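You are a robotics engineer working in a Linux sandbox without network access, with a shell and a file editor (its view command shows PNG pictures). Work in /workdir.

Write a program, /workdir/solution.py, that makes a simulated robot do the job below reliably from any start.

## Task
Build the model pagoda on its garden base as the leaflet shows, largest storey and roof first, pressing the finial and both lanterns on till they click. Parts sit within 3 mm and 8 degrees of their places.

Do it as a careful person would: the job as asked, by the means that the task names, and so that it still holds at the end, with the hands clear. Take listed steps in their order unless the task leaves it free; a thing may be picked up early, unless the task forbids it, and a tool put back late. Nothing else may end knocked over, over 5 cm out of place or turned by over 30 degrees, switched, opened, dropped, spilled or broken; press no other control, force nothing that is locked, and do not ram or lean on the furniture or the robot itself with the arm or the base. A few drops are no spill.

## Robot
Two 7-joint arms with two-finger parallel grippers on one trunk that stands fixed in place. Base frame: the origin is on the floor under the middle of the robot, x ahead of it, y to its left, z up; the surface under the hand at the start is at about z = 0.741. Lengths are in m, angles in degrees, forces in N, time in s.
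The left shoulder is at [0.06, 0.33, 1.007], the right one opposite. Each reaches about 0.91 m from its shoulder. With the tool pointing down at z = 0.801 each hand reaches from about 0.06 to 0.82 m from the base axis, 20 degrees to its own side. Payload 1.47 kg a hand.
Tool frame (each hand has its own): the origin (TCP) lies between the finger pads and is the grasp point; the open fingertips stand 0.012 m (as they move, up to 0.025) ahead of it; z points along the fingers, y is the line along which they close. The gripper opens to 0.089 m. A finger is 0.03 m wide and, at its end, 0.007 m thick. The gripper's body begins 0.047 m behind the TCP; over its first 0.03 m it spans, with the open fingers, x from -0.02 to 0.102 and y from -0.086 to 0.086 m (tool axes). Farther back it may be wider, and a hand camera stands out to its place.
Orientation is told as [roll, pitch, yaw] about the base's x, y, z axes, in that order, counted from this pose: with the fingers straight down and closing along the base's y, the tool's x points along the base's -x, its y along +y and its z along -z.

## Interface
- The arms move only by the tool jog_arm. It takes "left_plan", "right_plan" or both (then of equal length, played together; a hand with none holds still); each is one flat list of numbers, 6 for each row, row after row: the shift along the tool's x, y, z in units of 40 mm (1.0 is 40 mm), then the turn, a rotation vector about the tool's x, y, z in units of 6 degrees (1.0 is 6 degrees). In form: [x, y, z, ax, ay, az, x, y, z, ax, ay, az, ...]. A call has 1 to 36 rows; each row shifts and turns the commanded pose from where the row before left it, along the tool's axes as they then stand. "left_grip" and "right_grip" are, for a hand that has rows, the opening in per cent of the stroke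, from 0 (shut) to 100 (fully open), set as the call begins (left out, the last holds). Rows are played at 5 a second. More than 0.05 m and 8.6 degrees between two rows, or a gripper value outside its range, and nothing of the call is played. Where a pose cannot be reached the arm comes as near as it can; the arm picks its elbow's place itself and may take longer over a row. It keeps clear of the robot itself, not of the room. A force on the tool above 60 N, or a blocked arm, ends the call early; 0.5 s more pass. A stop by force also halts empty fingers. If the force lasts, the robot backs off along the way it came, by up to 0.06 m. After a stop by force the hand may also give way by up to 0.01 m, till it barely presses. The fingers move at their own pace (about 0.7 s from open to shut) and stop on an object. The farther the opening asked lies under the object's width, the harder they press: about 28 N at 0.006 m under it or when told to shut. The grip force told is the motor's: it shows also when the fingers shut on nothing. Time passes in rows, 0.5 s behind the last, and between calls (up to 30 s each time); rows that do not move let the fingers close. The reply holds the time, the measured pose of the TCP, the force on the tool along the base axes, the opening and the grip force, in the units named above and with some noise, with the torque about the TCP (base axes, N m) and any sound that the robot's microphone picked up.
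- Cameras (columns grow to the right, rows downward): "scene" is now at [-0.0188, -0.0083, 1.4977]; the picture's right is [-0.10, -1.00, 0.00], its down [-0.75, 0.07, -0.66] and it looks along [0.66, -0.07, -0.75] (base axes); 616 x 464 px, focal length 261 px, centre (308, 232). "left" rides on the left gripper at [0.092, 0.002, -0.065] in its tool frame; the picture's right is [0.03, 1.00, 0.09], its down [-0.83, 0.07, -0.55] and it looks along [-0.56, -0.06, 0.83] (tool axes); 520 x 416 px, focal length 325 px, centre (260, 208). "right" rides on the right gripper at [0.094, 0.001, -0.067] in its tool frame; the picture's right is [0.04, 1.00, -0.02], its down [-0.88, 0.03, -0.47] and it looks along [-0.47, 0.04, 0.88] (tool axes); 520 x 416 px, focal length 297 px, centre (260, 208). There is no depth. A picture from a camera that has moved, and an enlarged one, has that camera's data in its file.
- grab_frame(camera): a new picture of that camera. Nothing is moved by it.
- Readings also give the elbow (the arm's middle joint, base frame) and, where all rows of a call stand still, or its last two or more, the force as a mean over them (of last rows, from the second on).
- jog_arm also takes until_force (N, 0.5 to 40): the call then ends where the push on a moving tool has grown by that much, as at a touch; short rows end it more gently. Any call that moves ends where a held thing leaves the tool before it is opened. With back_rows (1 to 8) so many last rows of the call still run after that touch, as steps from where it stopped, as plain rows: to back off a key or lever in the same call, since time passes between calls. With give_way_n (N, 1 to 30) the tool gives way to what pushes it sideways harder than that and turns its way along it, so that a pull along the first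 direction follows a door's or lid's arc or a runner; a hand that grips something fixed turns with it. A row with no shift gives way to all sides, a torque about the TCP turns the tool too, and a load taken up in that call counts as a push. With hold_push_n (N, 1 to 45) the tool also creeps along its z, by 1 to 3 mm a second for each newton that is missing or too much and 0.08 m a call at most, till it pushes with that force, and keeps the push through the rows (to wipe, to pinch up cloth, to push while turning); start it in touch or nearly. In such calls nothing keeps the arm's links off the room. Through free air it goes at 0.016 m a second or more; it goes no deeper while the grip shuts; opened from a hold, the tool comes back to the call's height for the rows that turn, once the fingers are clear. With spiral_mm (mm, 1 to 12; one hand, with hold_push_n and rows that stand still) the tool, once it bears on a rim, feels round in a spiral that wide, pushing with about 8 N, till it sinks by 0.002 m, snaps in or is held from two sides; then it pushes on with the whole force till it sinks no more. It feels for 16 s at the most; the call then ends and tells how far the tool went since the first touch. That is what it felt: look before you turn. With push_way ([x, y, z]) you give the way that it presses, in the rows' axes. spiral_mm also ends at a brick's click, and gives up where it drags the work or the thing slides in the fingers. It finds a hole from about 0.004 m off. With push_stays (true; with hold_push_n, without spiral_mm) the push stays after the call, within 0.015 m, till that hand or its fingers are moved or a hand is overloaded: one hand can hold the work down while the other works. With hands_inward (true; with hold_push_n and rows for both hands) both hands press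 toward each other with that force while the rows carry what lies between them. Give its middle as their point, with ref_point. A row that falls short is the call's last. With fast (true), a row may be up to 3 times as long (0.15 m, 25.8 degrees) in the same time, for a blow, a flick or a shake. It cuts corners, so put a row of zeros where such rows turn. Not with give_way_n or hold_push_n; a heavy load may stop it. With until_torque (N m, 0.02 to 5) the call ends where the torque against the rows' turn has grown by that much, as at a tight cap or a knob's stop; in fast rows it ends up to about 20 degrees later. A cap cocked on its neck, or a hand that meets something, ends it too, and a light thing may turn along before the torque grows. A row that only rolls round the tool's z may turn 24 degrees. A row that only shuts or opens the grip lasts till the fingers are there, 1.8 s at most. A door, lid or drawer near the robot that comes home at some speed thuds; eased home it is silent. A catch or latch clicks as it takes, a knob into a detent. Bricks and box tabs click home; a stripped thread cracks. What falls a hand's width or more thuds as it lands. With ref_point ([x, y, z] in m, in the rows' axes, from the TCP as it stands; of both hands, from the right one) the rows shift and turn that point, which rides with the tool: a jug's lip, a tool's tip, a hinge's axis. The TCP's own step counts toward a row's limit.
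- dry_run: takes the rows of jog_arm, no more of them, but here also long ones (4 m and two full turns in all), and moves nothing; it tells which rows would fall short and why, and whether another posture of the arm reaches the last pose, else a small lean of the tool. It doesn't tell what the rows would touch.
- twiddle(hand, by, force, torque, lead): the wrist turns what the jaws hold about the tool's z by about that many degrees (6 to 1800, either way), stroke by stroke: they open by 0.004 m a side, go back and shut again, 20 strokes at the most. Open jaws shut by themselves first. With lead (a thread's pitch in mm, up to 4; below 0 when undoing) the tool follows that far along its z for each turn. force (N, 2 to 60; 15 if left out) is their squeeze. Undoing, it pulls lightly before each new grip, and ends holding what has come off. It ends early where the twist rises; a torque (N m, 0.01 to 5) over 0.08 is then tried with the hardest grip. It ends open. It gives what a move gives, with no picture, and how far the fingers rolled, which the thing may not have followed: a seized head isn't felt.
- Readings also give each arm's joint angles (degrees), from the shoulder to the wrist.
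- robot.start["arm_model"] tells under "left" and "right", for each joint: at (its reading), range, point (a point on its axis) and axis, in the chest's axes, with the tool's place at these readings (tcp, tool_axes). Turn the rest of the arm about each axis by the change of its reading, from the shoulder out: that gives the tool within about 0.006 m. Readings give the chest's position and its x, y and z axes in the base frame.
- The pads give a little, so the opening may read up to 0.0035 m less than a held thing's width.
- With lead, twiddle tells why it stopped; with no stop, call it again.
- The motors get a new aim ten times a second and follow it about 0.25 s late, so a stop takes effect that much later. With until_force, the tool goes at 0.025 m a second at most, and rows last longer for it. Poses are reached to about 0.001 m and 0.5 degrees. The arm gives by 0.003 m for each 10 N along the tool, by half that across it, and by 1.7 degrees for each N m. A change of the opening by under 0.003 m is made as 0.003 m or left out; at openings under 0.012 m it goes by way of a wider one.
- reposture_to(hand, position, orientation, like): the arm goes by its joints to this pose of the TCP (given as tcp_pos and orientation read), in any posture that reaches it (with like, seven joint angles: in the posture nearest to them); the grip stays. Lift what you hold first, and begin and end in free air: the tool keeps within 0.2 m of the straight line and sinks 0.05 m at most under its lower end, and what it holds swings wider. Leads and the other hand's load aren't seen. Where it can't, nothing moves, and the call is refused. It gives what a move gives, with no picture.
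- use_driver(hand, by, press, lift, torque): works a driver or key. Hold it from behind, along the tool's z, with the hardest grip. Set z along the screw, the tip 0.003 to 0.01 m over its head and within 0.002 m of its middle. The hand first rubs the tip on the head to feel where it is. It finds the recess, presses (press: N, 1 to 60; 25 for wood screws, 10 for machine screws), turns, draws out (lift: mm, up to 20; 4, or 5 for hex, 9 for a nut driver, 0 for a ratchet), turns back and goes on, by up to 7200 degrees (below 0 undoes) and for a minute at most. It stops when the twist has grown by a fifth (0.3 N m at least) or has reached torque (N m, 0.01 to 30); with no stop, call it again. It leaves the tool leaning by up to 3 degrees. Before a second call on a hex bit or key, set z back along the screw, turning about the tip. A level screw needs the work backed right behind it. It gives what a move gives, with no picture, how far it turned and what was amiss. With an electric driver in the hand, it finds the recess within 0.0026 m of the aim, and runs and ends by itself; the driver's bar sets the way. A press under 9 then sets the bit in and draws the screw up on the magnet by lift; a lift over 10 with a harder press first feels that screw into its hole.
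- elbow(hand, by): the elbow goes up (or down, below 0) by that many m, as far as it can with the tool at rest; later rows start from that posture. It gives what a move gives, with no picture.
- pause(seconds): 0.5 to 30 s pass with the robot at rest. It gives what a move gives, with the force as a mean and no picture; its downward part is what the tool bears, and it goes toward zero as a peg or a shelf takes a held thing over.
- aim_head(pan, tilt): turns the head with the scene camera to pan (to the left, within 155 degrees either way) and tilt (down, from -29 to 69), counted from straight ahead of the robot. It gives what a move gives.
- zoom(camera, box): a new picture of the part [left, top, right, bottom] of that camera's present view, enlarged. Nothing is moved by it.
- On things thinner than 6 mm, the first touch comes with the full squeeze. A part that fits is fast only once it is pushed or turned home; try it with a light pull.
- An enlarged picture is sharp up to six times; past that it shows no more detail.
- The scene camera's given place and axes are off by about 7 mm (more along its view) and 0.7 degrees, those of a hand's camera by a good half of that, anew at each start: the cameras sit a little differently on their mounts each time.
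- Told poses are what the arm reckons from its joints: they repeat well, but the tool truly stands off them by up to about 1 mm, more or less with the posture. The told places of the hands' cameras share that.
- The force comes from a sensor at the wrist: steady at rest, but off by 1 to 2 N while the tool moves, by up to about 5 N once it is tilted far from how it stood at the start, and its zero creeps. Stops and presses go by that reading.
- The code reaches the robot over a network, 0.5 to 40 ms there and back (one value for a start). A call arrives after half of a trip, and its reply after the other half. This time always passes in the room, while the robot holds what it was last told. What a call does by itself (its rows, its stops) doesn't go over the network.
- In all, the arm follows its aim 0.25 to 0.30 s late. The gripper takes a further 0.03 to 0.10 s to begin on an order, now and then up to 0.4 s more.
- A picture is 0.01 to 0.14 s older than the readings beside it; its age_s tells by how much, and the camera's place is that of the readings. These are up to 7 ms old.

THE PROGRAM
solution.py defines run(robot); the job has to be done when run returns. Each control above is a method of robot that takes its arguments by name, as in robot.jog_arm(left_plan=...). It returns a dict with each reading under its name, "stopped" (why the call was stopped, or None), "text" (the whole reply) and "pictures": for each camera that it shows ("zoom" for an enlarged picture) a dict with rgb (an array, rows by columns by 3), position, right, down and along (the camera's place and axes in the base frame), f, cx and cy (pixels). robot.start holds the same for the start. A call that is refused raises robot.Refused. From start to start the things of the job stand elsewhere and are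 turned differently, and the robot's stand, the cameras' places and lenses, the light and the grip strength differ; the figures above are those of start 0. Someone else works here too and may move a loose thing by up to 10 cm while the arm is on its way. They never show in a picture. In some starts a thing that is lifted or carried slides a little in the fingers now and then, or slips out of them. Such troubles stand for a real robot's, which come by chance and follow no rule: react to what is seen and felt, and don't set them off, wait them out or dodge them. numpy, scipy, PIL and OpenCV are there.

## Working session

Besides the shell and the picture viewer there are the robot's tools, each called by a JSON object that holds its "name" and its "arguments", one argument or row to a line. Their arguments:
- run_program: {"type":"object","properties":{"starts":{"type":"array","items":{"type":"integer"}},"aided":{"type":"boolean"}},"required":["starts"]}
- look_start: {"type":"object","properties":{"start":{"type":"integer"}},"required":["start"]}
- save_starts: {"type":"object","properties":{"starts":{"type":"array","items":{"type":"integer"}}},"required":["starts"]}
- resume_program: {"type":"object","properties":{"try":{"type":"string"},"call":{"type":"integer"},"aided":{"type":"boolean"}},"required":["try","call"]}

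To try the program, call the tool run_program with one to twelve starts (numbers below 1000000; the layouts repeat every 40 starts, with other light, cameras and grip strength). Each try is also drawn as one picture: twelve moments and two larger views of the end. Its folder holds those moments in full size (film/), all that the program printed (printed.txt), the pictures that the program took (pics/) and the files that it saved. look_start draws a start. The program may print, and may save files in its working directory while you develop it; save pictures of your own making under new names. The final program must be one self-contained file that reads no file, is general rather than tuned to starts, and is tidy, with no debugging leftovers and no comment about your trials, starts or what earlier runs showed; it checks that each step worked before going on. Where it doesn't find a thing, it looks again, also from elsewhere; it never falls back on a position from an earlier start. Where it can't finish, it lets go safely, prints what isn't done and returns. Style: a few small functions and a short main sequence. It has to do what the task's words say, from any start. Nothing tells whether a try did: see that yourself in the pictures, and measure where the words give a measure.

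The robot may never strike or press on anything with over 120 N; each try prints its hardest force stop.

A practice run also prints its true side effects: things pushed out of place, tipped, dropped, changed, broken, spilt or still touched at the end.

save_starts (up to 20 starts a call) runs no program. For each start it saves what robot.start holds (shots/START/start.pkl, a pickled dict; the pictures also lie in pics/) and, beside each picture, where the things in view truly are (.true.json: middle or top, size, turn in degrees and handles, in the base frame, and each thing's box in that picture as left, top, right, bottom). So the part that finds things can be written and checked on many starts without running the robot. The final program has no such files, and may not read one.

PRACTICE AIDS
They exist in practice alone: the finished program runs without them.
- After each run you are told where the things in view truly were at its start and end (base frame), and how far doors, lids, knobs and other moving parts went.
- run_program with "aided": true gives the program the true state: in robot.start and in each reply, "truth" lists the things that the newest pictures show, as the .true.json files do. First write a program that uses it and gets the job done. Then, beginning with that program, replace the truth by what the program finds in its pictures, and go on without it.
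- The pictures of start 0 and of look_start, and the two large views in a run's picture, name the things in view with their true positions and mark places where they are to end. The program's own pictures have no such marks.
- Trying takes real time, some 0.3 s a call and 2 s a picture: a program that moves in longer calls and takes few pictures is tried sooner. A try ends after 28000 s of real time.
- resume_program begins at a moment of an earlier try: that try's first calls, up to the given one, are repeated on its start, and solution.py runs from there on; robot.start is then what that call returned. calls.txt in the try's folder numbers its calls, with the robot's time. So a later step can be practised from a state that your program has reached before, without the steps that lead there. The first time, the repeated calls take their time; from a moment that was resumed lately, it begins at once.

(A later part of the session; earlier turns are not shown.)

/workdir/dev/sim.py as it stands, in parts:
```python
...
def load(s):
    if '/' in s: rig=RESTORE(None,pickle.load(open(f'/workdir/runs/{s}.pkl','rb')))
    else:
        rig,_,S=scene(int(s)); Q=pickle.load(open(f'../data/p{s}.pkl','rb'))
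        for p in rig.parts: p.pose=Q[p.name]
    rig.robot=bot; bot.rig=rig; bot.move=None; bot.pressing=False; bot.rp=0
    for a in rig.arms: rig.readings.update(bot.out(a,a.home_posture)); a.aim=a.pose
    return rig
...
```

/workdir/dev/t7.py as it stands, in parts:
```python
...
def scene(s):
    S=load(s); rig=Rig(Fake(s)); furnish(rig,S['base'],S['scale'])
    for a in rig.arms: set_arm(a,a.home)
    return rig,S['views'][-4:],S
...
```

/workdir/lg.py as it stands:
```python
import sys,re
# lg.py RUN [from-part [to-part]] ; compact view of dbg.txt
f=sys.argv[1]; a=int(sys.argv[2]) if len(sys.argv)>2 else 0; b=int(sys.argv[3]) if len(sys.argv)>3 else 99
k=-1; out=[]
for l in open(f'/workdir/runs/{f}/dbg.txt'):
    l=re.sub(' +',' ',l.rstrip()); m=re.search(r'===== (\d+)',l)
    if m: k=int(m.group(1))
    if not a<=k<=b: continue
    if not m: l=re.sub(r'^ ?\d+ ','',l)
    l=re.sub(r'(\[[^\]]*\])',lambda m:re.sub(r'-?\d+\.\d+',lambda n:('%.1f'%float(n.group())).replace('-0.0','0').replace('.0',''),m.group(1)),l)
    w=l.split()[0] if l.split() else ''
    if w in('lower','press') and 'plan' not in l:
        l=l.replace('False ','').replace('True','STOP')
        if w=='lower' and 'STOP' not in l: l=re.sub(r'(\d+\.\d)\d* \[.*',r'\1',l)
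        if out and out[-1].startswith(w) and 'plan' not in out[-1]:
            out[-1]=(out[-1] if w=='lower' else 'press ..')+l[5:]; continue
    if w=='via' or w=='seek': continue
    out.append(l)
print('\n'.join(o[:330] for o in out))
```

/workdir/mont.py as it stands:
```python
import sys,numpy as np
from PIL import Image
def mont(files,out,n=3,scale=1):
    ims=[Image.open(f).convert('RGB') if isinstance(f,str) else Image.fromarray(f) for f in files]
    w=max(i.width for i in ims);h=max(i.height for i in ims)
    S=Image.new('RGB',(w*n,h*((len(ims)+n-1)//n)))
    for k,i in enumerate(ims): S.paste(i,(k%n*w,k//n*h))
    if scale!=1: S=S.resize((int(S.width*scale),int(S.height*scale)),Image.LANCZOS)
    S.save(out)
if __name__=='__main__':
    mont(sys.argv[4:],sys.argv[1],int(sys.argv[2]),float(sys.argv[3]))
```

```bash
cd /workdir && cat src/g_survey.py src/h_look.py src/c_vmatch.py
```

```text
# ---------------------------------------------------------------- finding the parts

ABSENT, FAINT, SURE = 0.2, 0.26, 0.42      # scores of a match


def on_mat(mat, points, margin=5 * MM):
    return (np.abs(apply(inverse(mat.pose), points))[..., :2] < mat.mesh.high[:2] - margin).all(-1)


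def step_under(base, points):
    """How high the garden base's ground or plinth stands under each point."""
    within = [(np.abs(apply(np.linalg.inv(base.pose @ step), points))[:, :2] < 1).all(1) for step in base.boxes[:2]]
    return (np.transpose(within) * 2 * base.boxes[:2, 2, 3]).max(1, keepdims=True)


def under(rig, thing):
    return np.r_[thing.centre()[:2], rig.mat.pose[2, 3]]


def hint(rig, part, views, tried):
    """The spot over which the part's colour stands out most, leaving out what is known or was tried."""
    total, seen, step = 0, 0, 2 * MM
    for view in map(copy.copy, views):
        view.rgb = view.rgb.copy()
        for thing in rig.standing():
            cv2.fillConvexPoly(view.rgb, cv2.convexHull(np.int32(view.project(thing.points()).clip(-9999, 9999))), 0)
        rgb, points = plan_view(view, rig.base.pose @ shift(z=4 * MM), (-0.205, 0.1), (-0.64, 0.64), step)
        shown, tints = rgb.any(2), hues(view, rgb)[..., :2]
        desk = np.median(np.r_[tints[5:22][shown[5:22]], [(0.25, -0.27)]], 0)
        unlike_desk = 1 - np.exp(-((tints - desk) ** 2).sum(2) / 0.2 ** 2)
        total, seen = total + likeness(view, rgb, [part.shape.colour])[..., 0] * unlike_desk * shown, seen + shown
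    spread = 0.3 * min(part.radius, 0.05) / step
    near, along = (cv2.GaussianBlur(total / (seen + 0.5), (0, 0), k * spread, sigmaY=spread) for k in (1, 5))
    contrast = (near - 0.9 * along) * (1.2 + on_mat(rig.mat, points, -5 * MM))
    for spot in tried:
        contrast[np.linalg.norm((points - spot)[..., :2], axis=2) < 0.8 * part.radius] = 0
    return points.reshape(-1, 3)[contrast.argmax()] - UP * 4 * MM


def resting(part, spot, yaw, rest):
    """The pose of a part that rests with its centre over a spot."""
    pose = turn("z", yaw) @ rest @ frame(-part.middle)
    return frame(spot - UP * apply(pose, part.mesh.points)[:, 2].min()) @ pose


def unlike_yaws(part, rest, step):
    """Turns about the vertical, in such steps, at each of which a resting part looks different."""
    return np.arange(0, 360 if rest[2, 2] < 1 else 1 if part.shape.period == ROUND else part.shape.period, step)


def settle(rig, part, views, spreads=(3, 3, 3, 6, 6, 6), without=(), pivot=None):
    """Fits a part to the views and tells how well they bear it out."""
    others = [thing for thing in rig.things if thing not in without]
    pivot = frame(part.centre()) if pivot is None else pivot
    return certainty(part, fit([(part, pivot, spreads)], views, others), others)


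def guess(rig, part, views, spot, without=()):
    """The score and the pose at which the views best show a part resting near a spot."""
    size = min(part.radius / 22, 3 * MM)
    others, flat = [thing for thing in rig.things if thing not in without], ball(0.85 * part.radius, size)
    offsets = np.concatenate([flat + UP * step_under(rig.base, spot + flat)]
                             + [flat[~on_mat(rig.mat, spot + flat)] - UP * drop * MM for drop in (3.5, 7)])
    rough, fine = [], []
    for rest in part.shape.rests:
        for _, yaws in itertools.groupby(unlike_yaws(part, rest, 200 * size / part.radius), lambda yaw: yaw // 90):
            rough.append(match(part, views, [resting(part, spot, yaw, rest) for yaw in yaws], offsets, size, others))
    for rival in (part.at(pose) for score, pose in rough if score > 0.8 * max(rough, key=first)[0]):
        spreads = (3, 3, 0.5, 0.2, 0.2, 6) if on_mat(rig.mat, rival.centre()) else (3, 3, 2, 5, 5, 6)
        fine.append((settle(rig, rival, views, spreads, without), rival.pose))
    return max(fine, key=first)


def guess_askew(rig, part, views, pose, without=()):
    """The score and the pose at which the views best show a part lying at any slant and height near a pose."""
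    found, others = part.at(pose), [thing for thing in rig.things if thing not in without]
    for sway, size in ((15, part.radius / 16), (6, part.radius / 30)):
        poses = [about(found, twist(np.radians([0, 0, 0, *turns]))) for turns in ball(2.3 * sway, sway, 2 * sway)]
        offsets = ball(0.6 * sway * size, size, 0.6 * sway * size)
        found.pose = match(found, views, poses, offsets, min(size, 4 * MM), others)[1]
    return 0.9 * settle(rig, found, views, without=without), found.pose


def guess_upright_pillar(rig, part, views):
    """The score and the pose at which the views best show both edges of the pillar's shaft, standing up."""
    feet = rig.holder.pose[:3, 3] + ball(0.14, 1.5 * MM)
    points, total, count = feet[:, None] + np.linspace(40, 190, 10)[:, None] * UP * part.mm, 0, 4
    for view in views:
        table = cv2.dilate(edge_strengths(view.tones), np.ones((3, 3)))
        run = view.project(points + UP * MM) - view.project(points)
        way = np.round(np.arctan2(run[..., 0], -run[..., 1]) / np.pi * WAYS).astype(int) % WAYS
        aside = unit(np.cross(UP, points - view.pose[:3, 3])) * part.mesh.high[0]
        pixels = np.round(view.project([points + aside, points - aside])).astype(int)
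        inside, (u, v) = view.inside(pixels).all(0), np.moveaxis(pixels.clip(0, view.size - 1), -1, 0)
        total, count = total + (np.sqrt(table[v, u, way].prod(0)) * inside).sum(1), count + inside.sum(1)
    foot = feet[(total / count).argmax()]
    found = part.at(frame(foot - UP * 7 * MM * (not on_mat(rig.mat, foot, 0))))
    return settle(rig, found, views, (2, 2, 1, 0.5, 0.5, 1)), found.pose


def weighed(rig, part, score, pose):
    """A find; it counts less far from the mat, on the garden base, or where a close look has shown no such part."""
    centre = apply(pose, part.middle)
    doubted = any(old.shape.colour == part.shape.colour and old.radius == part.radius
                  and np.linalg.norm(old.centre() - centre) < 25 * MM for old in rig.doubted)
    likely = on_mat(rig.mat, centre, -0.07) and not step_under(rig.base, [centre]).any()
    return score * (1 if likely else 0.8) * (0.75 if doubted else 1), pose, part


def allot(finds, known):
    """Gives each part its likeliest pose, without putting two things in one place; tells the scores."""
    scores = {}
    for score, pose, part in sorted(finds, key=first, reverse=True):
        if part not in scores:
            part.pose = None
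            if score > FAINT and all(np.linalg.norm(apply(pose, part.middle) - other.centre())
                                     > 0.35 * (part.radius + other.radius) for other in (*scores, *known)):
                part.pose, scores[part] = pose, score
    return list(scores.values())


def search(rig, parts, views, thorough):
    """Looks for these parts in the views, colour by colour: where they were last and where the colour shows;
    a thorough search also looks all over the garden base, and for parts that lie askew."""
    known = [part for part in rig.parts if part.pose is not None]
    on_base = [apply(rig.base.pose, np.array([x, y, 0]) * MM) for x in range(-92, 60, 24) for y in range(-60, 61, 24)]
    for colour, long in (("slate", 0), ("orange", 0), ("stone", 0), ("gold", 1), ("gold", 0)):
        wanted, tried = [part for part in parts if (part.shape.colour, part.long) == (colour, long)], []
        finds = [weighed(rig, part, *guess_upright_pillar(rig, part, views)) for part in wanted if long]
        last = [rig.last_seen[part] for part in wanted if part in rig.last_seen]

        def unsure():
            return sum(score > (FAINT if long else SURE) for score in allot(finds, known)) < len(wanted)

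        DBG('  pillar', *finds[0][:2]) if finds else 0
        for spot in [under(rig, old) for old in last] + [None] * (len(wanted) + 6) + on_base * (thorough and not long):
            if unsure():
                tried.append(hint(rig, wanted[-1], views, tried) if spot is None else spot)
                finds += [weighed(rig, part, *guess(rig, part, views, tried[-1], wanted)) for part in wanted]
                DBG('  seek', tried[-1] * 1000, *[(f[2].name, f[1]) for f in [max(finds[-len(wanted):], key=first)]], [f[0] for f in finds[-len(wanted):]])
        for _, pose, part in sorted((find for find in finds if find[0] < SURE), key=first, reverse=True)[:6 * thorough]:
            if unsure():
                finds.append(weighed(rig, part, *guess_askew(rig, part, views, pose, wanted)))
                DBG('  askew', part.name, *finds[-1][:2])
        allot(finds, known)


def overview(arm, spots):
    """Views from high above spots of this arm's half of the mat."""
    mat, views = arm.rig.mat, []
    arm.other.retire()
    for x, y in spots:
        spot = apply(mat.pose, (x, y * arm.side, 0))
        poses = [arm.looking_at(spot, attitude(bearing(mat.pose[:3, 0]), tilt), distance, -5)
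                 for distance in (0.38, 0.42, 0.46, 0.5) for tilt in (40, 50)]
        for pose in arm.within_reach(poses)[:1]:
            arm.travel(pose)
            arm.grip(OPEN)
            views.append(arm.camera.doubled())
    return views


def survey(rig, needed):
    """Looks for the needed part and for newly missing ones, and again from elsewhere while any stays missing."""
    views = []
    for spots in (((0, 0.17), (0, 0.37)), ((-0.08, 0.07), (-0.07, 0.28)), ((0.04, 0.24), (0.02, 0.5))):
        if missing := [part for part in rig.parts if part.pose is None and (part is needed or part not in rig.unfound)]:
            again = bool(views)
            views += [view for arm in rig.arms for view in overview(arm, spots)]
            search(rig, missing, views, again)
            SNAP('survey', views[-4:], rig.parts, rig)
            DBG('survey', [part.name for part in missing], 'missing', [part.name for part in missing if part.pose is None])
    rig.unfound = [part for part in rig.parts if part.pose is None]
    if needed.pose is None:
        raise Trouble(f"the {needed.name} is not to be found")
# ---------------------------------------------------------------- looking closely

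def vantage(arm, points, subjects, across=(), keep_off=()):
    """Takes the hand to where its camera sees the points clearly: from above, or across other lines of sight."""
    centre = (points.min(0) + points.max(0)) / 2
    poses = [arm.looking_at(centre, attitude(arm.outward(centre) + heading, tilt) @ turn("z", roll), distance, -8)
             for distance in (0.17, 0.23, 0.3, 0.4) for heading in range(-60, 61, 30) for tilt in range(0, 101, 20)
             for roll in (0, -60, 60)]
    screens = box_faces(np.concatenate([arm.other.boxes()] + [thing.pose @ thing.boxes for thing in arm.rig.standing()
                                                              if thing not in subjects]))

    def worth(pose):
        eye = pose @ arm.mount
        sight, seen = centre - eye[:3, 3], apply(inverse(eye), points[::1 + len(points) // 60])
        clear = first_hit(apply(inverse(eye), screens), seen / seen[:, 2:])[0] > seen[:, 2] - 8 * MM
        slant = min([min(np.sin(np.radians(angle(sight, line))), 0.94) for line in across] or [-unit(sight)[2] ** 3])
        return (clear.mean() + 0.02) * slant / (np.linalg.norm(sight) + 0.25 + 0.0006 * apart(pose, arm.pose)[1])

    best = sorted(((worth(pose), pose) for pose in arm.within_reach(poses, keep_off)), key=first)[-20:]
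    for _, pose in sorted(best, key=lambda one: -one[0] * (0.15 + max(arm.headroom(one[1]), -10 * MM)))[:8]:
        with contextlib.suppress(Trouble):
            return arm.travel(pose)
    raise Trouble(f"the {arm.hand} camera cannot get a view of the {subjects[0].name}")


def share_in_view(rig, thing, view):
    points = thing.points()
    return (view.inside(view.project(points)) & seen_from(view, points, covers_of(view, thing, rig.things), 5 * MM)).mean()


def presence(rig, part, camera, whole):
    """How well a camera's present view bears a part out at its place; in doubt, an enlarged one decides."""
    (focus, radius), spreads = part.handle(), (2, 2, 1, 1, 1, 4)
    score = settle(rig, part.at(part.pose), [whole], spreads) * (radius > 12 * whole.pixel_size(focus))
    if score < FAINT:
        view = camera.close_up(whole, focus, radius + 10 * MM)
        score = max(score, settle(rig, part.at(part.pose), [view], spreads))
        SNAP('presence', [view], [part], rig)
    DBG('  presence', camera.name, part.name, score) if score < FAINT or camera is rig.head else 0
    return score


def check_neighbours(rig, part, camera, whole):
    """Forgets the place of any loose part near this one that the view should show there but does not."""
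    for other in rig.loose():
        near = other is not part and np.linalg.norm((other.centre() - part.centre())[:2]) < 0.17
        if near and share_in_view(rig, other, whole) > 0.8 and presence(rig, other, camera, whole) < ABSENT:
            DBG('gone', other.name)
            rig.forget(other)


def track(rig, part, views, pivot, spreads):
    """Fits a part that may have slid or swung a little about a pivot's y; tells how well the views bear it out."""
    size, sway = min(part.radius / 25, 1.2 * MM), min(4, 0.25 / part.radius)
    poses = [pivot @ turn("y", k * sway) @ inverse(pivot) @ part.pose for k in sorted(range(-5, 6), key=abs)]
    offsets = ball(12 * size, size, spreads[1] * MM)[:, (0, 2, 1)] @ pivot[:3, :3].T
    rival = part.at(match(part, views, poses, offsets, size, rig.things)[1])
    scores = [settle(rig, thing, views, spreads, pivot=pivot) for thing in (part, rival)]
    if scores[1] > scores[0] + 0.04:
        DBG('  jumped', scores)
        part.pose = rival.pose
    return max(scores)


def nearer_arm(rig, part):
    return min(rig.arms, key=lambda arm: np.linalg.norm(arm.home[:3, 3] - part.centre()))


def inspect(rig, part):
    """Finds just how a loose part lies, from two close views."""
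    arm = nearer_arm(rig, part)
    arm.other.retire()
    supposed = part.at(part.pose)
    wholes, views, (focus, radius), across = [], [], part.handle(), [part.pose[:3, 2]] * int(part.long)
    for _ in range(2):
        vantage(arm, part.points()[np.linalg.norm(part.points() - focus, axis=1) < radius + MM], [part], across)
        wholes.append(arm.camera.whole())
        views.append(arm.camera.close_up(wholes[-1], focus, radius + 15 * MM))
        across.append(focus - views[-1].pose[:3, 3])
        if len(views) == 1:
            check_neighbours(rig, part, arm.camera, wholes[0])
    if part.long:
        score = track(rig, part, views + wholes, frame(focus), (2, 2, 3, 1, 1, 1))
    else:
        rivals = [part, part.at(guess(rig, part, views, under(rig, part))[1])]
        finds = [(settle(rig, rival, views), rival.pose) for rival in rivals]
        if max(finds, key=first)[0] < SURE:
            finds += [guess_askew(rig, part, views, pose) for _, pose in finds]
            DBG('  askew', finds)
        score, part.pose = max(finds, key=first)
    axis = part.pose[:3, 2]
    if part.shape.period == ROUND:
        part.pose = frame(part.pose[:3, 3]) @ turn("z", bearing(axis)) @ turn("y", angle(axis, UP))
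    DBG('inspect', part.name, score, part.pose)
    SNAP('inspect', views, [part], rig)
    if score < FAINT:
        part.pose = supposed.pose
        rig.forget(part)
        rig.doubted.append(supposed)
# ---------------------------------------------------------------- recognising things

# Colours against the plinth's grey: log red/green, log blue/green, log brightness, then the spread of each.
PALETTE = {
    "orange": (0.7, -0.25, -0.38, 0.15, 0.36, 0.5), "red": (0.7, -0.1, -0.55, 0.17, 0.25, 0.5),
    "gold": (0.26, -1.0, -0.5, 0.17, 0.36, 0.65), "wood": (0.26, -0.4, -0.15, 0.1, 0.16, 0.45),
    "stone": (0, -0.01, -0.2, 0.08, 0.08, 0.55), "slate": (-0.03, 0.05, -0.75, 0.07, 0.07, 0.3),
    "gravel": (0.03, -0.07, 0.12, 0.1, 0.1, 0.4), "white": (0.07, -0.1, -0.45, 0.14, 0.1, 0.5)}
WAYS = 8


def greenish(rgb):
    return (rgb[..., 1] > 1.15 * rgb[..., 0] + 5) & (rgb[..., 1] > 0.9 * rgb[..., 2])


def hues(view, rgb):
    red, green, blue = np.moveaxis(np.log(rgb / view.white + 0.05).astype(np.float32), -1, 0)
    return np.stack([red - green, np.maximum(blue - green, -1.1), (red + green) / 2], -1)


def likeness(view, rgb, colours):
    """How well each pixel suits each of the colours (0 to 1)."""
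    palette = np.float32([PALETTE[colour] for colour in colours])
    return 1 / (1 + ((((hues(view, rgb)[..., None, :] - palette[:, :3]) / palette[:, 3:]) ** 2).sum(-1) / 5) ** 2)


def edge_strengths(image):
    """Per pixel: how clear an edge runs there in each direction (0 to 1)."""
    dx, dy = (np.atleast_3d(cv2.Sobel(image, -1, k, 1 - k, scale=1 / 8)) for k in (1, 0))
    xx, xy, yy = ((a * b).sum(2, keepdims=True) for a, b in ((dx, dx), (dx, dy), (dy, dy)))
    cos, sin = (f(np.arange(WAYS, dtype=np.float32) * np.pi / WAYS) for f in (np.cos, np.sin))
    slope = xx * cos ** 2 + 2 * xy * cos * sin + yy * sin ** 2
    return slope / (slope + 14 + 10 * (xx + yy - slope))


def evidence(view, colours, main):
    """Per pixel: edges, of the picture or of its patches of the main colour; then the likeness to each colour."""
    tints = likeness(view, view.rgb, colours)
    patches = cv2.morphologyEx(tints[..., colours.index(main)], cv2.MORPH_CLOSE, np.ones((5, 5)))
    edges = np.maximum(edge_strengths(view.tones), edge_strengths(cv2.GaussianBlur(patches ** 2 * 45, (0, 0), 1.0)))
    return np.concatenate([edges, tints], 2)


def template(view, thing, covers, colours):
    """Where in the view's evidence to look up the thing: its edges (kinds 0 to 3, by direction), its colours (4),
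    and its main colour round about it (5)."""
    pixels, normals = across(view, thing.pose, *outline(view, thing, covers, 150))
    ways = np.round(np.arctan2(normals[:, 1], normals[:, 0]) / np.pi * WAYS) % WAYS
    corners = view.project(thing.points())
    grid = np.stack(np.meshgrid(*np.linspace(corners.min(0) - 4, corners.max(0) + 4, 12).T), -1).reshape(-1, 2)
    grid = grid[view.inside(grid)]
    faces = first_hit(apply(inverse(view.pose), np.concatenate([thing.faces(), covers])),
                      np.c_[(grid - view.centre) / view.f, np.ones(len(grid))])[1]
    names = np.r_[thing.mesh.colours, ["any"] * len(covers) + [thing.shape.colour]][faces]
    spots = np.c_[grid, WAYS + np.searchsorted(colours, names), 4 + (faces < 0)]
    return np.r_[np.c_[pixels, ways, ways // 2], spots[names != "any"]]


def match(thing, views, poses, offsets, pixel_size, others=()):
    """Of these poses, each shifted by any of the offsets, the one that the views bear out best, with its score."""
    centre, colours = apply(poses[0], thing.middle), sorted(set(thing.mesh.colours) - {"any"})
    half = int(1.5 * (thing.radius + np.linalg.norm(offsets, axis=1).max()) / pixel_size) + 8
    strides = np.array([1, 2 * half + 1]) * (WAYS + len(colours))
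    sums, counts = np.zeros((len(poses), 6, len(offsets))), np.zeros((len(poses), 6, 1))
    for view in views:
        if view.inside(view.project(apply(poses[0], thing.mesh.points))).mean() > 0.15:
            crop = view.crop(centre, pixel_size, half)
            table = evidence(crop, colours, thing.shape.colour).ravel()
            covers = covers_of(crop, thing.at(poses[0]), others)
            moves, back = np.unique(np.round(crop.project(centre + offsets) - half) @ strides, return_inverse=True)
            for k, pose in enumerate(poses):
                spots = template(crop, thing.at(pose), covers, colours)
                spots = spots[view.inside((spots[:, :2] - crop.centre) * view.f / crop.f + view.centre)]
                places = (np.round(spots[:, :2]) @ strides + spots[:, 2])[:, None] + moves
                kinds = np.float32(spots[:, 3] == np.arange(6)[:, None])
                sums[k] += (kinds @ table.take(places.astype(int), mode="clip"))[:, back]
                counts[k] += kinds.sum(1, keepdims=True)
    shares, weights = (sums + 0.6) / (counts + 4), np.sqrt(counts[:, :4] + 4)
    edges = np.exp((np.log(shares[:, :4]) * weights).sum(1) / weights.sum(1))
    scores = edges * np.sqrt(shares[:, 4] * (1 - 0.95 * shares[:, 5] ** 2))
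    k, j = np.unravel_index(scores.argmax(), scores.shape)
    MARK(edges[k, j], shares[k, 4, j], shares[k, 5, j])
    return scores[k, j], frame(offsets[j]) @ poses[k]


def certainty(thing, views, others=()):
    return match(thing, views, [thing.pose], np.zeros((1, 3)), min(0.65 * MM, thing.radius / 30), others)[0]


def ball(radius, step, rise=0.0):
    """Offsets on a grid, out to the radius sideways and to the rise up and down."""
    flat, tall = (np.arange(-int(r / step), int(r / step) + 1) * step for r in (radius, rise))
    grid = np.stack(np.meshgrid(flat, flat, tall), -1).reshape(-1, 3)
    return grid[np.hypot(*grid.T[:2]) <= radius * 1.01]


def about(thing, motion):
    """The thing's pose after a turn about its centre, in the base frame's axes."""
    return frame(thing.centre()) @ motion @ frame(-thing.centre()) @ thing.pose
```

```bash
cd /workdir && cat dev/lib.py dev/show.py dev/m_main.py mk.py; ls runs/038_start0 | head -80
```

```text
import sys,json,pickle,glob,time
sys.path.insert(0,'/workdir')
from mont import mont
from build import source
open('/tmp/lib_src.py','w').write(source())
exec(compile(source(),'/tmp/lib_src.py','exec'))
np.set_printoptions(precision=3,suppress=True,linewidth=170)
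def picture(f):
    d=json.load(open(f.replace('.png','.json'))); d['rgb']=cv2.imread(f)[...,::-1].copy(); return d
def pview(f,corr=np.eye(4),white=150.):
    p=picture(f); return View(p['rgb'],camera_pose(p)@corr,p['f'],np.array([p['cx'],p['cy']])-.5,np.ones(3)*white,np.zeros((0,4,3)))
def draw(view,things,k=1,others=(),col=(0,255,255),count=1200,img=None):
    img=cv2.resize(view.rgb,None,fx=k,fy=k,interpolation=cv2.INTER_CUBIC if k>=1 else cv2.INTER_AREA) if img is None else img
    for t in things:
        if t.pose is None: continue
        p,_=outline(view,t,covers_of(view,t,others),count)
        for u,v in (view.project(apply(t.pose,p))+.5)*k-.5: img[int(round(v)),int(round(u))]=col
    return img
class Fake:
    class Refused(Exception): pass
    def __init__(s,n): s.start=pickle.load(open(f'/workdir/shots/{n%40}/start.pkl','rb'))
def set_arm(arm,pose,width=None):
    q,ok=arm.kinematics.solve([pose]); R=arm.rig.readings; h=arm.hand
    R[h+'_tcp_pos']=pose[:3,3]; R[h+'_orientation']=Rotation.from_matrix((pose@turn('y',180))[:3,:3]).as_euler('xyz',degrees=True); R[h+'_joint angles']=q[0]
    if width is not None: R[h+'_width']=width
def snap(f):
    f=glob.glob('/workdir/runs/'+f+'*.pkl')[0]; D=pickle.load(open(f,'rb')); return RESTORE(None,D['state']),[UNPACK(v) for v in D['views']]
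def six(T): return untwist(T)*np.repeat([1000,57.3],3)
from lib import *
import os
ims=[]; k=float(os.environ.get('K',1))
for f in sys.argv[1:]:
    n=os.path.basename(glob.glob('/workdir/runs/'+f+'*.pkl')[0])[:-4].split('_')[-1]
    rig,V=snap(f); T=[p for p in rig.parts if p.name.replace(' ','')==n or p in rig.built or os.environ.get('ALL')]
    ims+=[draw(v,[rig.base]+T,k,rig.things,count=300) for v in V]
mont(ims,'../pics/m.png',int(os.environ.get('C',2)),1)
_call=Rig.call
def _counted(self,control,**a):
    _N[1]+=1
    q0=self.readings.get(a.get('hand','')+'_joint angles')
    r=_call(self,control,**a)
    if control=='reposture_to':
        if not _MOVES: _MOVES.append(open('moves.txt','w'))
        print(_N[1],a['hand'],repr([q0,np.round(a['like'],1).tolist(),r[a['hand']+'_joint angles'],r[a['hand']+'_contact_force']]),r['text'][:0],file=_MOVES[0],flush=True)
    s=[(k,r[k]) for k in r if 'sound' in k or 'heard' in k]
    if s or (r.get('stopped') and 'as much as' not in r['stopped']): DBG('   !!',_N[1],control,s,r.get('stopped'))
    moved=[]; T=r.get('truth') or []
    for t in (T['things'] if isinstance(T,dict) and 'things' in T else T):
        p=np.array(t['centre'],float)*1000; L=_TRUE.setdefault(t['name'],[])
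        if any(a.load is not None and np.linalg.norm(a.load.centre()*1000-p)<25 for a in self.arms):
            L[:]=[q for q in L if np.linalg.norm(q-p)>20]; continue
        k=min(range(len(L)),key=lambda k:np.linalg.norm(L[k]-p),default=None)
        if k is None or np.linalg.norm(L[k]-p)>20: L.append(p)
        elif np.abs(L[k]-p).max()>1.5: moved.append('%s %s'%(t['name'],np.round(p-L[k]))); L[k]=p
    if moved: DBG('   ~~',_N[1],control,*moved[:4],len(moved))
    return r
_TRUE={}; _MOVES=[]
Rig.call=_counted
class _Stop(Exception): pass
_mount=mount
def mount(rig,part,mishaps):
    k=rig.parts.index(part)
    if not mishaps: SAVE('state%02d'%k,STATE(rig)); DBG('=====',k,part.name,'call',_N[1],'t',rig.readings['t'])
    if k>=UPTO: raise _Stop
    return _mount(rig,part,mishaps)
def VERDICT(rig):
    T=rig.call('grab_frame',camera='scene').get('truth') or []; SAVE('endtruth',T)
    poses=[p.pose for p in rig.parts]; out={}
    for p,pl in places(rig).items():
        p.pose=replace(pl,guide=None).pose(); key=p.name.replace('left ','').replace('right ','').rstrip(' 12345')
        for t in T:
            if key in t['name'] and np.linalg.norm(t['centre']-p.centre())<0.015:
                out[rig.parts.index(p)]=np.r_[(t['centre']-p.centre())*1000,t.get('tilt',0),0 if p.shape.period==ROUND else wrap(t['yaw']-bearing(rig.base.pose[:3,0]),90)]
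    for p,q in zip(rig.parts,poses): p.pose=q
    if out:
        A=np.array(list(out.values())); d=np.median(A,0)*(1,1,1,0,1); A-=d
        DBG('VERDICT',d,'worst',np.abs(A).max(0),'unseen',[k for k in range(17) if k not in out and k not in (5,7,9,11,13)])
def run(robot):
    import traceback
    _OUT[0]=open('dbg.txt','w'); SNAPPING[0]=True; rig=None
    try:
        if RESUME and robot.start.get('t',1)>0: rig=RESTORE(robot,min(map(_pickle.loads,RESUME),key=lambda S:sum(np.abs(np.subtract(S['readings'][k],robot.start[k])).sum() for k in ('left_joint angles','right_joint angles','t') if k in robot.start)))
        else: rig=Rig(robot); twice_if_needed(get_ready,rig); twice_if_needed(survey,rig,rig.parts[0]); SAVE('state_first',STATE(rig)); clear_site(rig)
        build(rig)
    except _Stop: pass
    except Exception: DBG(traceback.format_exc()[-900:] if not isinstance(__import__('sys').exc_info()[1],Trouble) else 'ENDED %s'%__import__('sys').exc_info()[1])
    for arm in rig.arms:
        with contextlib.suppress(Trouble): arm.retire()
    try: SAVE('state_end',STATE(rig)); VERDICT(rig)
    except Exception: DBG(traceback.format_exc()[-500:])
    rig.call('aim_head',pan=150,tilt=0); DBG('done',rig.readings['t'],'calls',_N[1],'built',len(rig.built))
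import sys,pickle
from build import source
upto=int(sys.argv[1]) if len(sys.argv)>1 else 99
res=[pickle.dumps(d.get('state',d)) for f in sys.argv[2:] for d in [pickle.load(open(f,'rb'))]]
import os
s=source(False,['m_main']+os.environ.get('X','').split())+'\nUPTO=%d\nRESUME=%r\n'%(upto,res); compile(s,'s','exec'); open('/workdir/solution.py','w').write(s)
for f,r in zip(sys.argv[2:],res): print(f,'call',pickle.loads(r)['calls'])
calls.txt
dbg.txt
endtruth.pkl
film
film.png
moves.txt
pics
printed.txt
s001_survey_finial.jpg
s001_survey_finial.pkl
s002_presence_spireblock.jpg
s002_presence_spireblock.pkl
s003_inspect_leftlantern.jpg
s003_inspect_leftlantern.pkl
s004_hover_leftlantern.jpg
s004_hover_leftlantern.pkl
s005_watch_leftlantern.jpg
s005_watch_leftlantern.pkl
s006_watch_leftlantern.jpg
s006_watch_leftlantern.pkl
s007_watch_leftlantern.jpg
s007_watch_leftlantern.pkl
s008_hover_leftlantern.jpg
s008_hover_leftlantern.pkl
s009_inspect_rightlantern.jpg
s009_inspect_rightlantern.pkl
s010_hover_rightlantern.jpg
s010_hover_rightlantern.pkl
s011_inspect_rightlantern.jpg
s011_inspect_rightlantern.pkl
s012_inspect_rightlantern.jpg
s012_inspect_rightlantern.pkl
s013_base_gardenbase.jpg
s013_base_gardenbase.pkl
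s014_presence_leftlantern.jpg
s014_presence_leftlantern.pkl
s015_hover_rightlantern.jpg
s015_hover_rightlantern.pkl
s016_inspect_rightlantern.jpg
s016_inspect_rightlantern.pkl
s017_hover_rightlantern.jpg
s017_hover_rightlantern.pkl
s018_inspect_rightlantern.jpg
s018_inspect_rightlantern.pkl
s019_hover_rightlantern.jpg
s019_hover_rightlantern.pkl
s020_inspect_rightlantern.jpg
s020_inspect_rightlantern.pkl
s021_hover_rightlantern.jpg
s021_hover_rightlantern.pkl
s022_inspect_rightlantern.jpg
s022_inspect_rightlantern.pkl
s023_hover_rightlantern.jpg
s023_hover_rightlantern.pkl
s024_inspect_rightlantern.jpg
s024_inspect_rightlantern.pkl
s025_hover_rightlantern.jpg
s025_hover_rightlantern.pkl
s026_inspect_rightlantern.jpg
s026_inspect_rightlantern.pkl
s027_inspect_rightlantern.jpg
s027_inspect_rightlantern.pkl
s028_base_gardenbase.jpg
s028_base_gardenbase.pkl
s029_presence_leftlantern.jpg
s029_presence_leftlantern.pkl
s030_presence_finial.jpg
s030_presence_finial.pkl
s031_inspect_rightlantern.jpg
s031_inspect_rightlantern.pkl
s032_base_gardenbase.jpg
s032_base_gardenbase.pkl
s033_presence_leftlantern.jpg
s033_presence_leftlantern.pkl
s034_hover_rightlantern.jpg
s034_hover_rightlantern.pkl
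s035_inspect_rightlantern.jpg
s035_inspect_rightlantern.pkl
s036_inspect_rightlantern.jpg
s036_inspect_rightlantern.pkl
```

```bash
cd /workdir && python3 lg.py 038_start0 1 2>/dev/null | cut -c1-170 | grep -v "trial\|plan\|via\|presence\|  base" | head -60; cd dev && K=1 C=3 python3 show.py 038_start0/s009 038_start0/s010 038_start0/s016 038_start0/s017 038_start0/s022 038_start0/s023
```

```text
 823 ===== 1 right lantern call 180 t 258.100
inspect right lantern 0.543 <687.0 -459.0 756.2 y-112.4 t85.8>
rescue [2.6 inf 2.2]
nudge right lantern 2.179 <681.8 -431.5 776.7 y179.1 t138.2> [11.2 -43.6 0]
hover 0.428 <687.1 -458.8 756.0 y-112.4 t85.8> <682.8 -421.9 814.6 y179.1 t138.0>
down [-0.5 -0.1 0.5 2.1 -1.2 1.9]
nudged [11.2 -44.2 -0.3] [0.7 0.6 0.7]
askew [[0 <694.2 -501.6 753.4 y-116.6 t83.5>] [0.2 <692.8 -520.3 744.4 y64.1 t80.4>] [0.1 <706.3 -494.8 749.5 y15.6 t104.1>] [0.3 <705.8 -511.9 725.9 y107.7 t63.6>]]
inspect right lantern 0.312 <705.8 -511.9 725.9 y89.1 t63.6>
rescue [inf inf inf]
TROUBLE there is no room to grip the right lantern
inspect right lantern 0.545 <707.7 -472.1 749.0 y-95.0 t87.3>
base 0.518 [-0.2 -0.2 0 0 0 0.1]
rescue [inf inf 5]
nudge right lantern 5.022 <695.2 -448.0 772.5 y-154.7 t139.0> [-0.3 -36 0]
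hover 0.428 <707.6 -472.6 748.8 y-95.0 t87.3> <689.1 -440.4 806.8 y-154.7 t138.9>
down [0.3 0.3 0.6 0.3 1.8 -0.9]
nudged [-1.1 -20 0.4] [0.8 0.5 -0.2]
inspect right lantern 0.457 <708.3 -486.0 749.0 y-93.1 t87.3>
rescue [inf inf 5.2]
nudge right lantern 5.237 <697.6 -461.3 770.6 y-162.7 t135.8> [-0.4 -45 0]
hover 0.430 <708.2 -486.5 748.8 y-93.1 t87.3> <693.3 -452.8 806.0 y-162.5 t135.8>
down [0 0 0.2 -0.4 -2.5 -1.3]
nudged [0.7 -8 0.6] [0.4 0.1 0.4]
inspect right lantern 0.449 <708.7 -489.6 749.1 y-94.1 t87.3>
rescue [inf inf 5.9]
nudge right lantern 5.911 <697.6 -466.5 771.3 y-163.3 t139.8> [-0.3 -36 0]
hover 0.435 <708.8 -490.1 748.9 y-94.0 t87.3> <694.0 -458.4 807.3 y-163.2 t139.8>
down [0.8 -0.1 -0.3 -0.5 -0.1 -1.5]
nudged [0.7 -8.8 0.5] [0.4 -0.1 -0.1]
inspect right lantern 0.469 <709.1 -494.2 749.0 y-94.2 t87.3>
rescue [inf inf 10]
nudge right lantern 10.009 <696.2 -470.9 770.1 y-155.0 t140.0> [-0.2 -18 0]
hover 0.308 <708.8 -494.7 748.9 y-94.3 t87.3> <691.4 -462.9 806.9 y-154.9 t140.1>
down [-0.3 0.4 -0.3 -1.1 -1.7 1]
nudged [0.5 -9.7 0.1] [0.4 -0.1 0.1]
tight route 0.750
tight route 0.750
inspect right lantern 0.473 <709.2 -500.1 749.4 y-93.9 t87.3>
rescue [inf inf 7.2]
nudge right lantern 7.150 <695.5 -476.2 771.4 y-163.2 t137.8> [-0.2 -27 0]
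tight route 0.500
hover 0.332 <708.9 -500.0 749.1 y-93.9 t87.3> <691.4 -467.5 807.1 y-163.1 t137.7>
down [0.8 -0.4 0.3 0.6 -0.2 -1.7]
nudged [0.7 -7.7 0.1] [0.7 -0.2 0.2]
tight route 0.750
inspect right lantern 0.464 <709.4 -503.5 748.9 y-94.1 t87.4>
rescue [inf inf 10.9]
nudge right lantern 10.933 <697.7 -492.2 771.8 y170.0 t151.7> [-0.2 -18 0]
tight route 0.750
hover 0.431 <709.3 -503.6 748.8 y-94.1 t87.4> <696.2 -499.2 808.5 y169.9 t151.7>
down [1.2 -0.4 0.1 -1.6 0.8 2.9]
~~ 418 jog_arm stone lantern [ 0. -15. 0.] 1
nudged [0.5 -19 0.1] [0.5 0 0.2]
tight route 0.750
tight route 0.750
inspect right lantern 0.496 <709.7 -519.4 749.0 y-93.6 t87.3>
rescue [inf inf inf]
TROUBLE there is no room to grip the right lantern
inspect right lantern 0.507 <709.7 -519.0 749.1 y-93.5 t87.3>
```

View /workdir/pics/m.png

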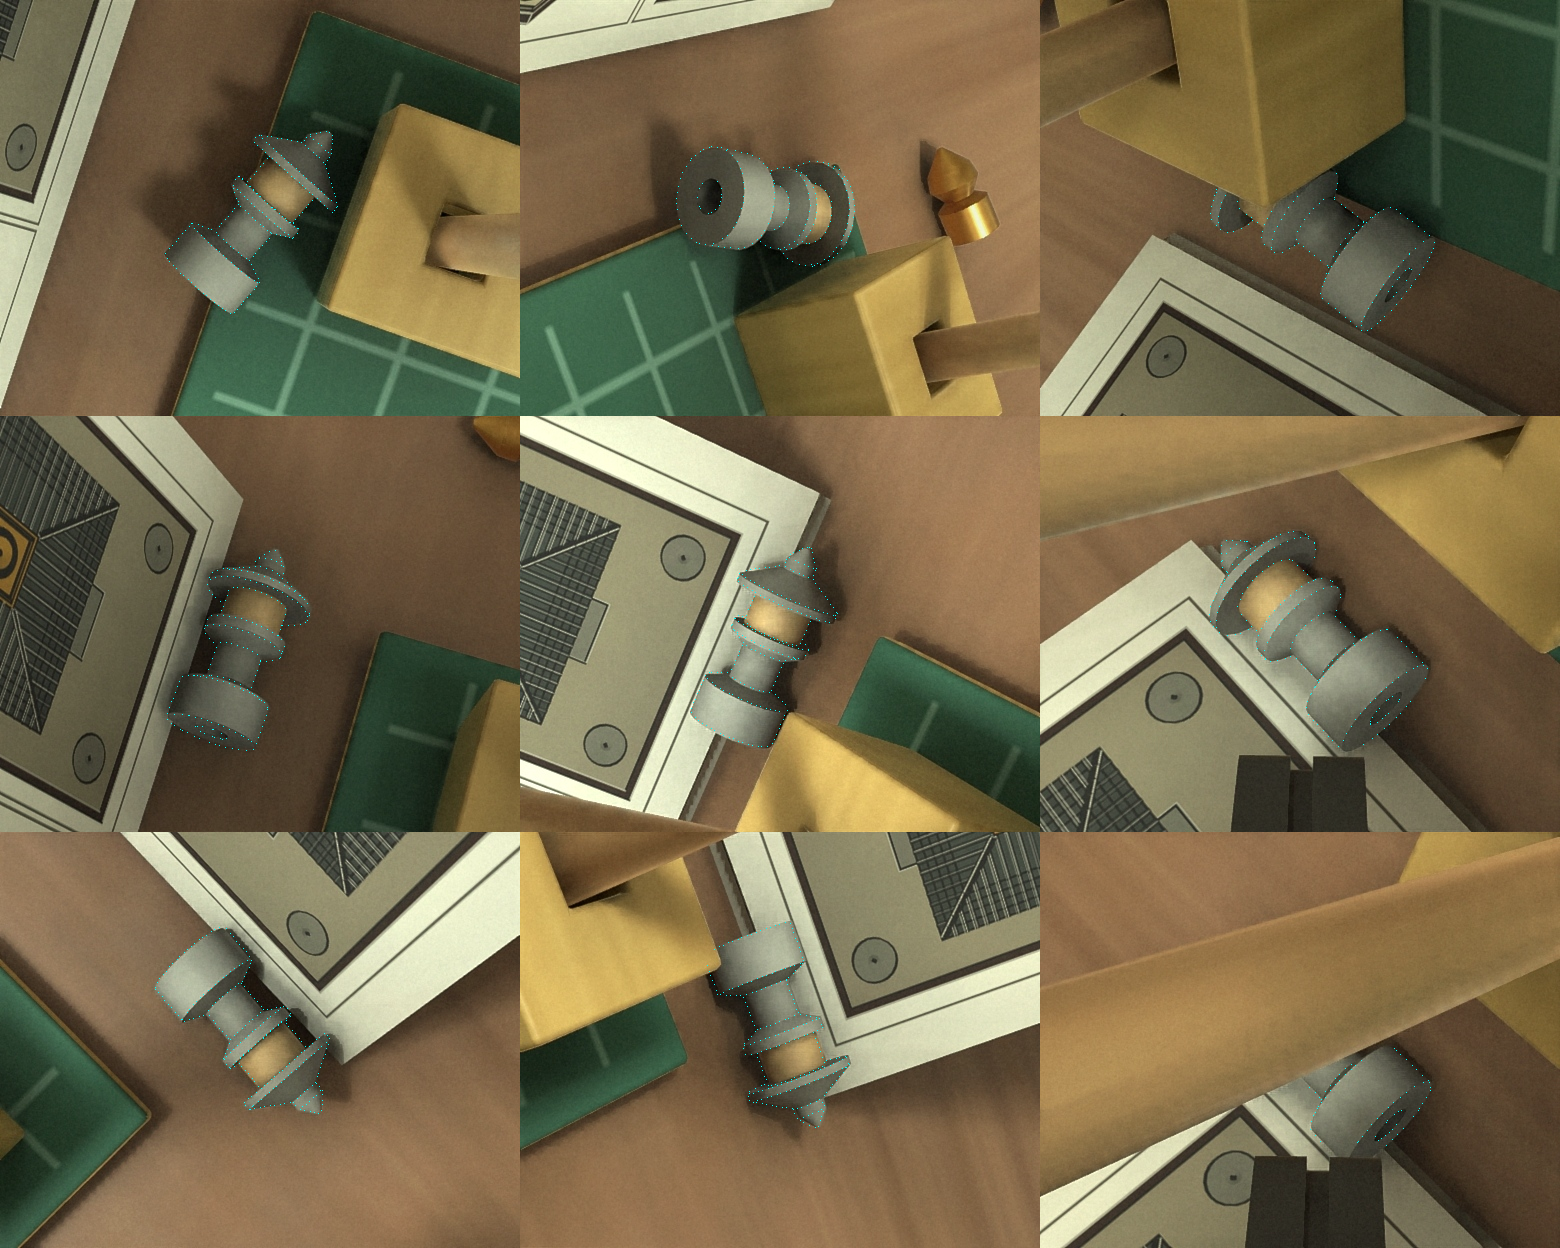

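```bash
cd /workdir && python3 - <<'E'
import json,glob,collections
names=collections.Counter()
for n in range(40):
    for f in glob.glob(f'shots/{n}/pics/*scene.true.json'):
        T=json.load(open(f)); T=T['things'] if isinstance(T,dict) else T
        for t in T: names[t['name']]+=1
print(names)
E
cat src/d_kinematics.py | sed -n 1,45p; ls dev; cat dev/y9.py
```

```text
Counter({'pagoda storey': 200, 'pagoda roof': 200, 'stone lantern': 49, 'spire block': 40, 'stone stair': 40, 'ringed spire': 38, 'heart pillar': 37, 'spire finial': 33, 'green craft board': 2, 'spares drawer': 1})
# ---------------------------------------------------------------- arm kinematics

def attitude(heading, tilt=0.0):
    """Tool axes with the camera's side toward the heading and the fingers leaning that way from straight down."""
    return turn("z", heading) @ turn("y", -tilt) @ turn("x", 180)


class Kinematics:
    """Forward and inverse kinematics of one arm, for many postures at a time (degrees)."""

    def __init__(self, model, chest):
        self.axes = unit(np.array(model["axis"]) @ chest[:3, :3].T)
        self.points = apply(chest, model["point"])
        self.tool = chest @ frame(model["tcp"], Rotation.from_matrix(np.array(model["tool_axes"]).T).as_matrix())
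        self.points, self.axes, self.tool = (v[0] for v in self.chain(-np.array([model["at"]])))
        self.sense = np.sign(self.axes[0, 2])
        self.low = np.maximum(np.array(model["range"])[:, 0] + 6, [-110, -70, -75, 32, -100, -86, -180])
        self.high = np.minimum(np.array(model["range"])[:, 1] - 6, [110, 110, 75, 168, 100, 125, 180])

    def chain(self, joints):
        """Places and axes of the joints, and the tool's pose."""
        pose, points, axes = np.tile(np.eye(4), (len(joints), 1, 1)), [], []
        for axis, point, angles in zip(self.axes, self.points, np.radians(joints).T):
            points.append(pose[:, :3, :3] @ point + pose[:, :3, 3])
            axes.append(pose[:, :3, :3] @ axis)
            step = np.tile(np.eye(4), (len(joints), 1, 1))
            step[:, :3, :3] = Rotation.from_rotvec(angles[:, None] * axis).as_matrix()
            step[:, :3, 3] = point - step[:, :3, :3] @ point
            pose = pose @ step
        return np.stack(points, 1), np.stack(axes, 1), pose @ self.tool

    def easy_posture(self, poses):
        """A posture with the elbow up and the wrist untwisted that roughly suits each pose."""
        reach = poses[:, :3, 3] - 0.25 * poses[:, :3, 2] - self.points[0]
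        outward = np.degrees(np.arctan2(reach[:, 1], reach[:, 0]))
        heading = np.degrees(np.arctan2(poses[:, 0, 1], -poses[:, 1, 1]))
        lean = np.degrees(np.arctan2((poses[:, :2, 2] * unit(reach[:, :2])).sum(1), -poses[:, 2, 2]))
        joints = np.tile([0.0, 25, 0, 90, 0, 65, 0], (len(poses), 1))
        joints[:, 0], joints[:, 6] = self.sense * outward, self.sense * wrap(outward - heading)
        joints[:, 5] -= lean
        return joints

    def solve(self, poses, seeds=None):
        """Postures that reach the poses, and whether each does."""
        poses = np.array(poses)
all7.sh
c1.py
dbg.py
e1.py
e2.py
e3.py
e4.py
env.py
f1.py
f2.py
f3.py
f4.py
f5.py
h1.py
h2.py
h3.py
h4.py
h5.py
h6.py
h7.py
h8.py
hard.py
k1.py
lib.py
m_exp.py
m_main.py
m_shapes.py
m_survey.py
mv.py
mv2.py
r2.py
refine.py
s2.sh
shape.py
show.py
sim.py
slides.py
slips.py
t1.py
t10.py
t11.py
t2.py
t3.py
t4.py
t5.py
t6.py
t7.py
t8.py
t9.py
u1.py
u2.py
u3.py
u4.py
u5.py
v1.py
w1.py
w2.py
w3.py
w4.py
w5.py
why.py
why2.py
why3.py
x1.py
x2.py
x3.py
x4.py
xlib.py
y1.py
y10.py
y2.py
y3.py
y4.py
y5.py
y6.py
y7.py
y8.py
y9.py
z1.py
z2.py
z3.py
from lib import *
ims=[]
for f in sys.argv[1:]:
    rig,V=snap(f)
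    for v in V: 
        v.rgb=np.uint8(np.clip((v.rgb/np.percentile(v.rgb,98))**0.7*240,0,255)); ims.append(draw(v,rig.things[1:],0.8,rig.things,count=500,col=(255,0,0)))
mont(ims,'../pics/m.png',3,1)
```

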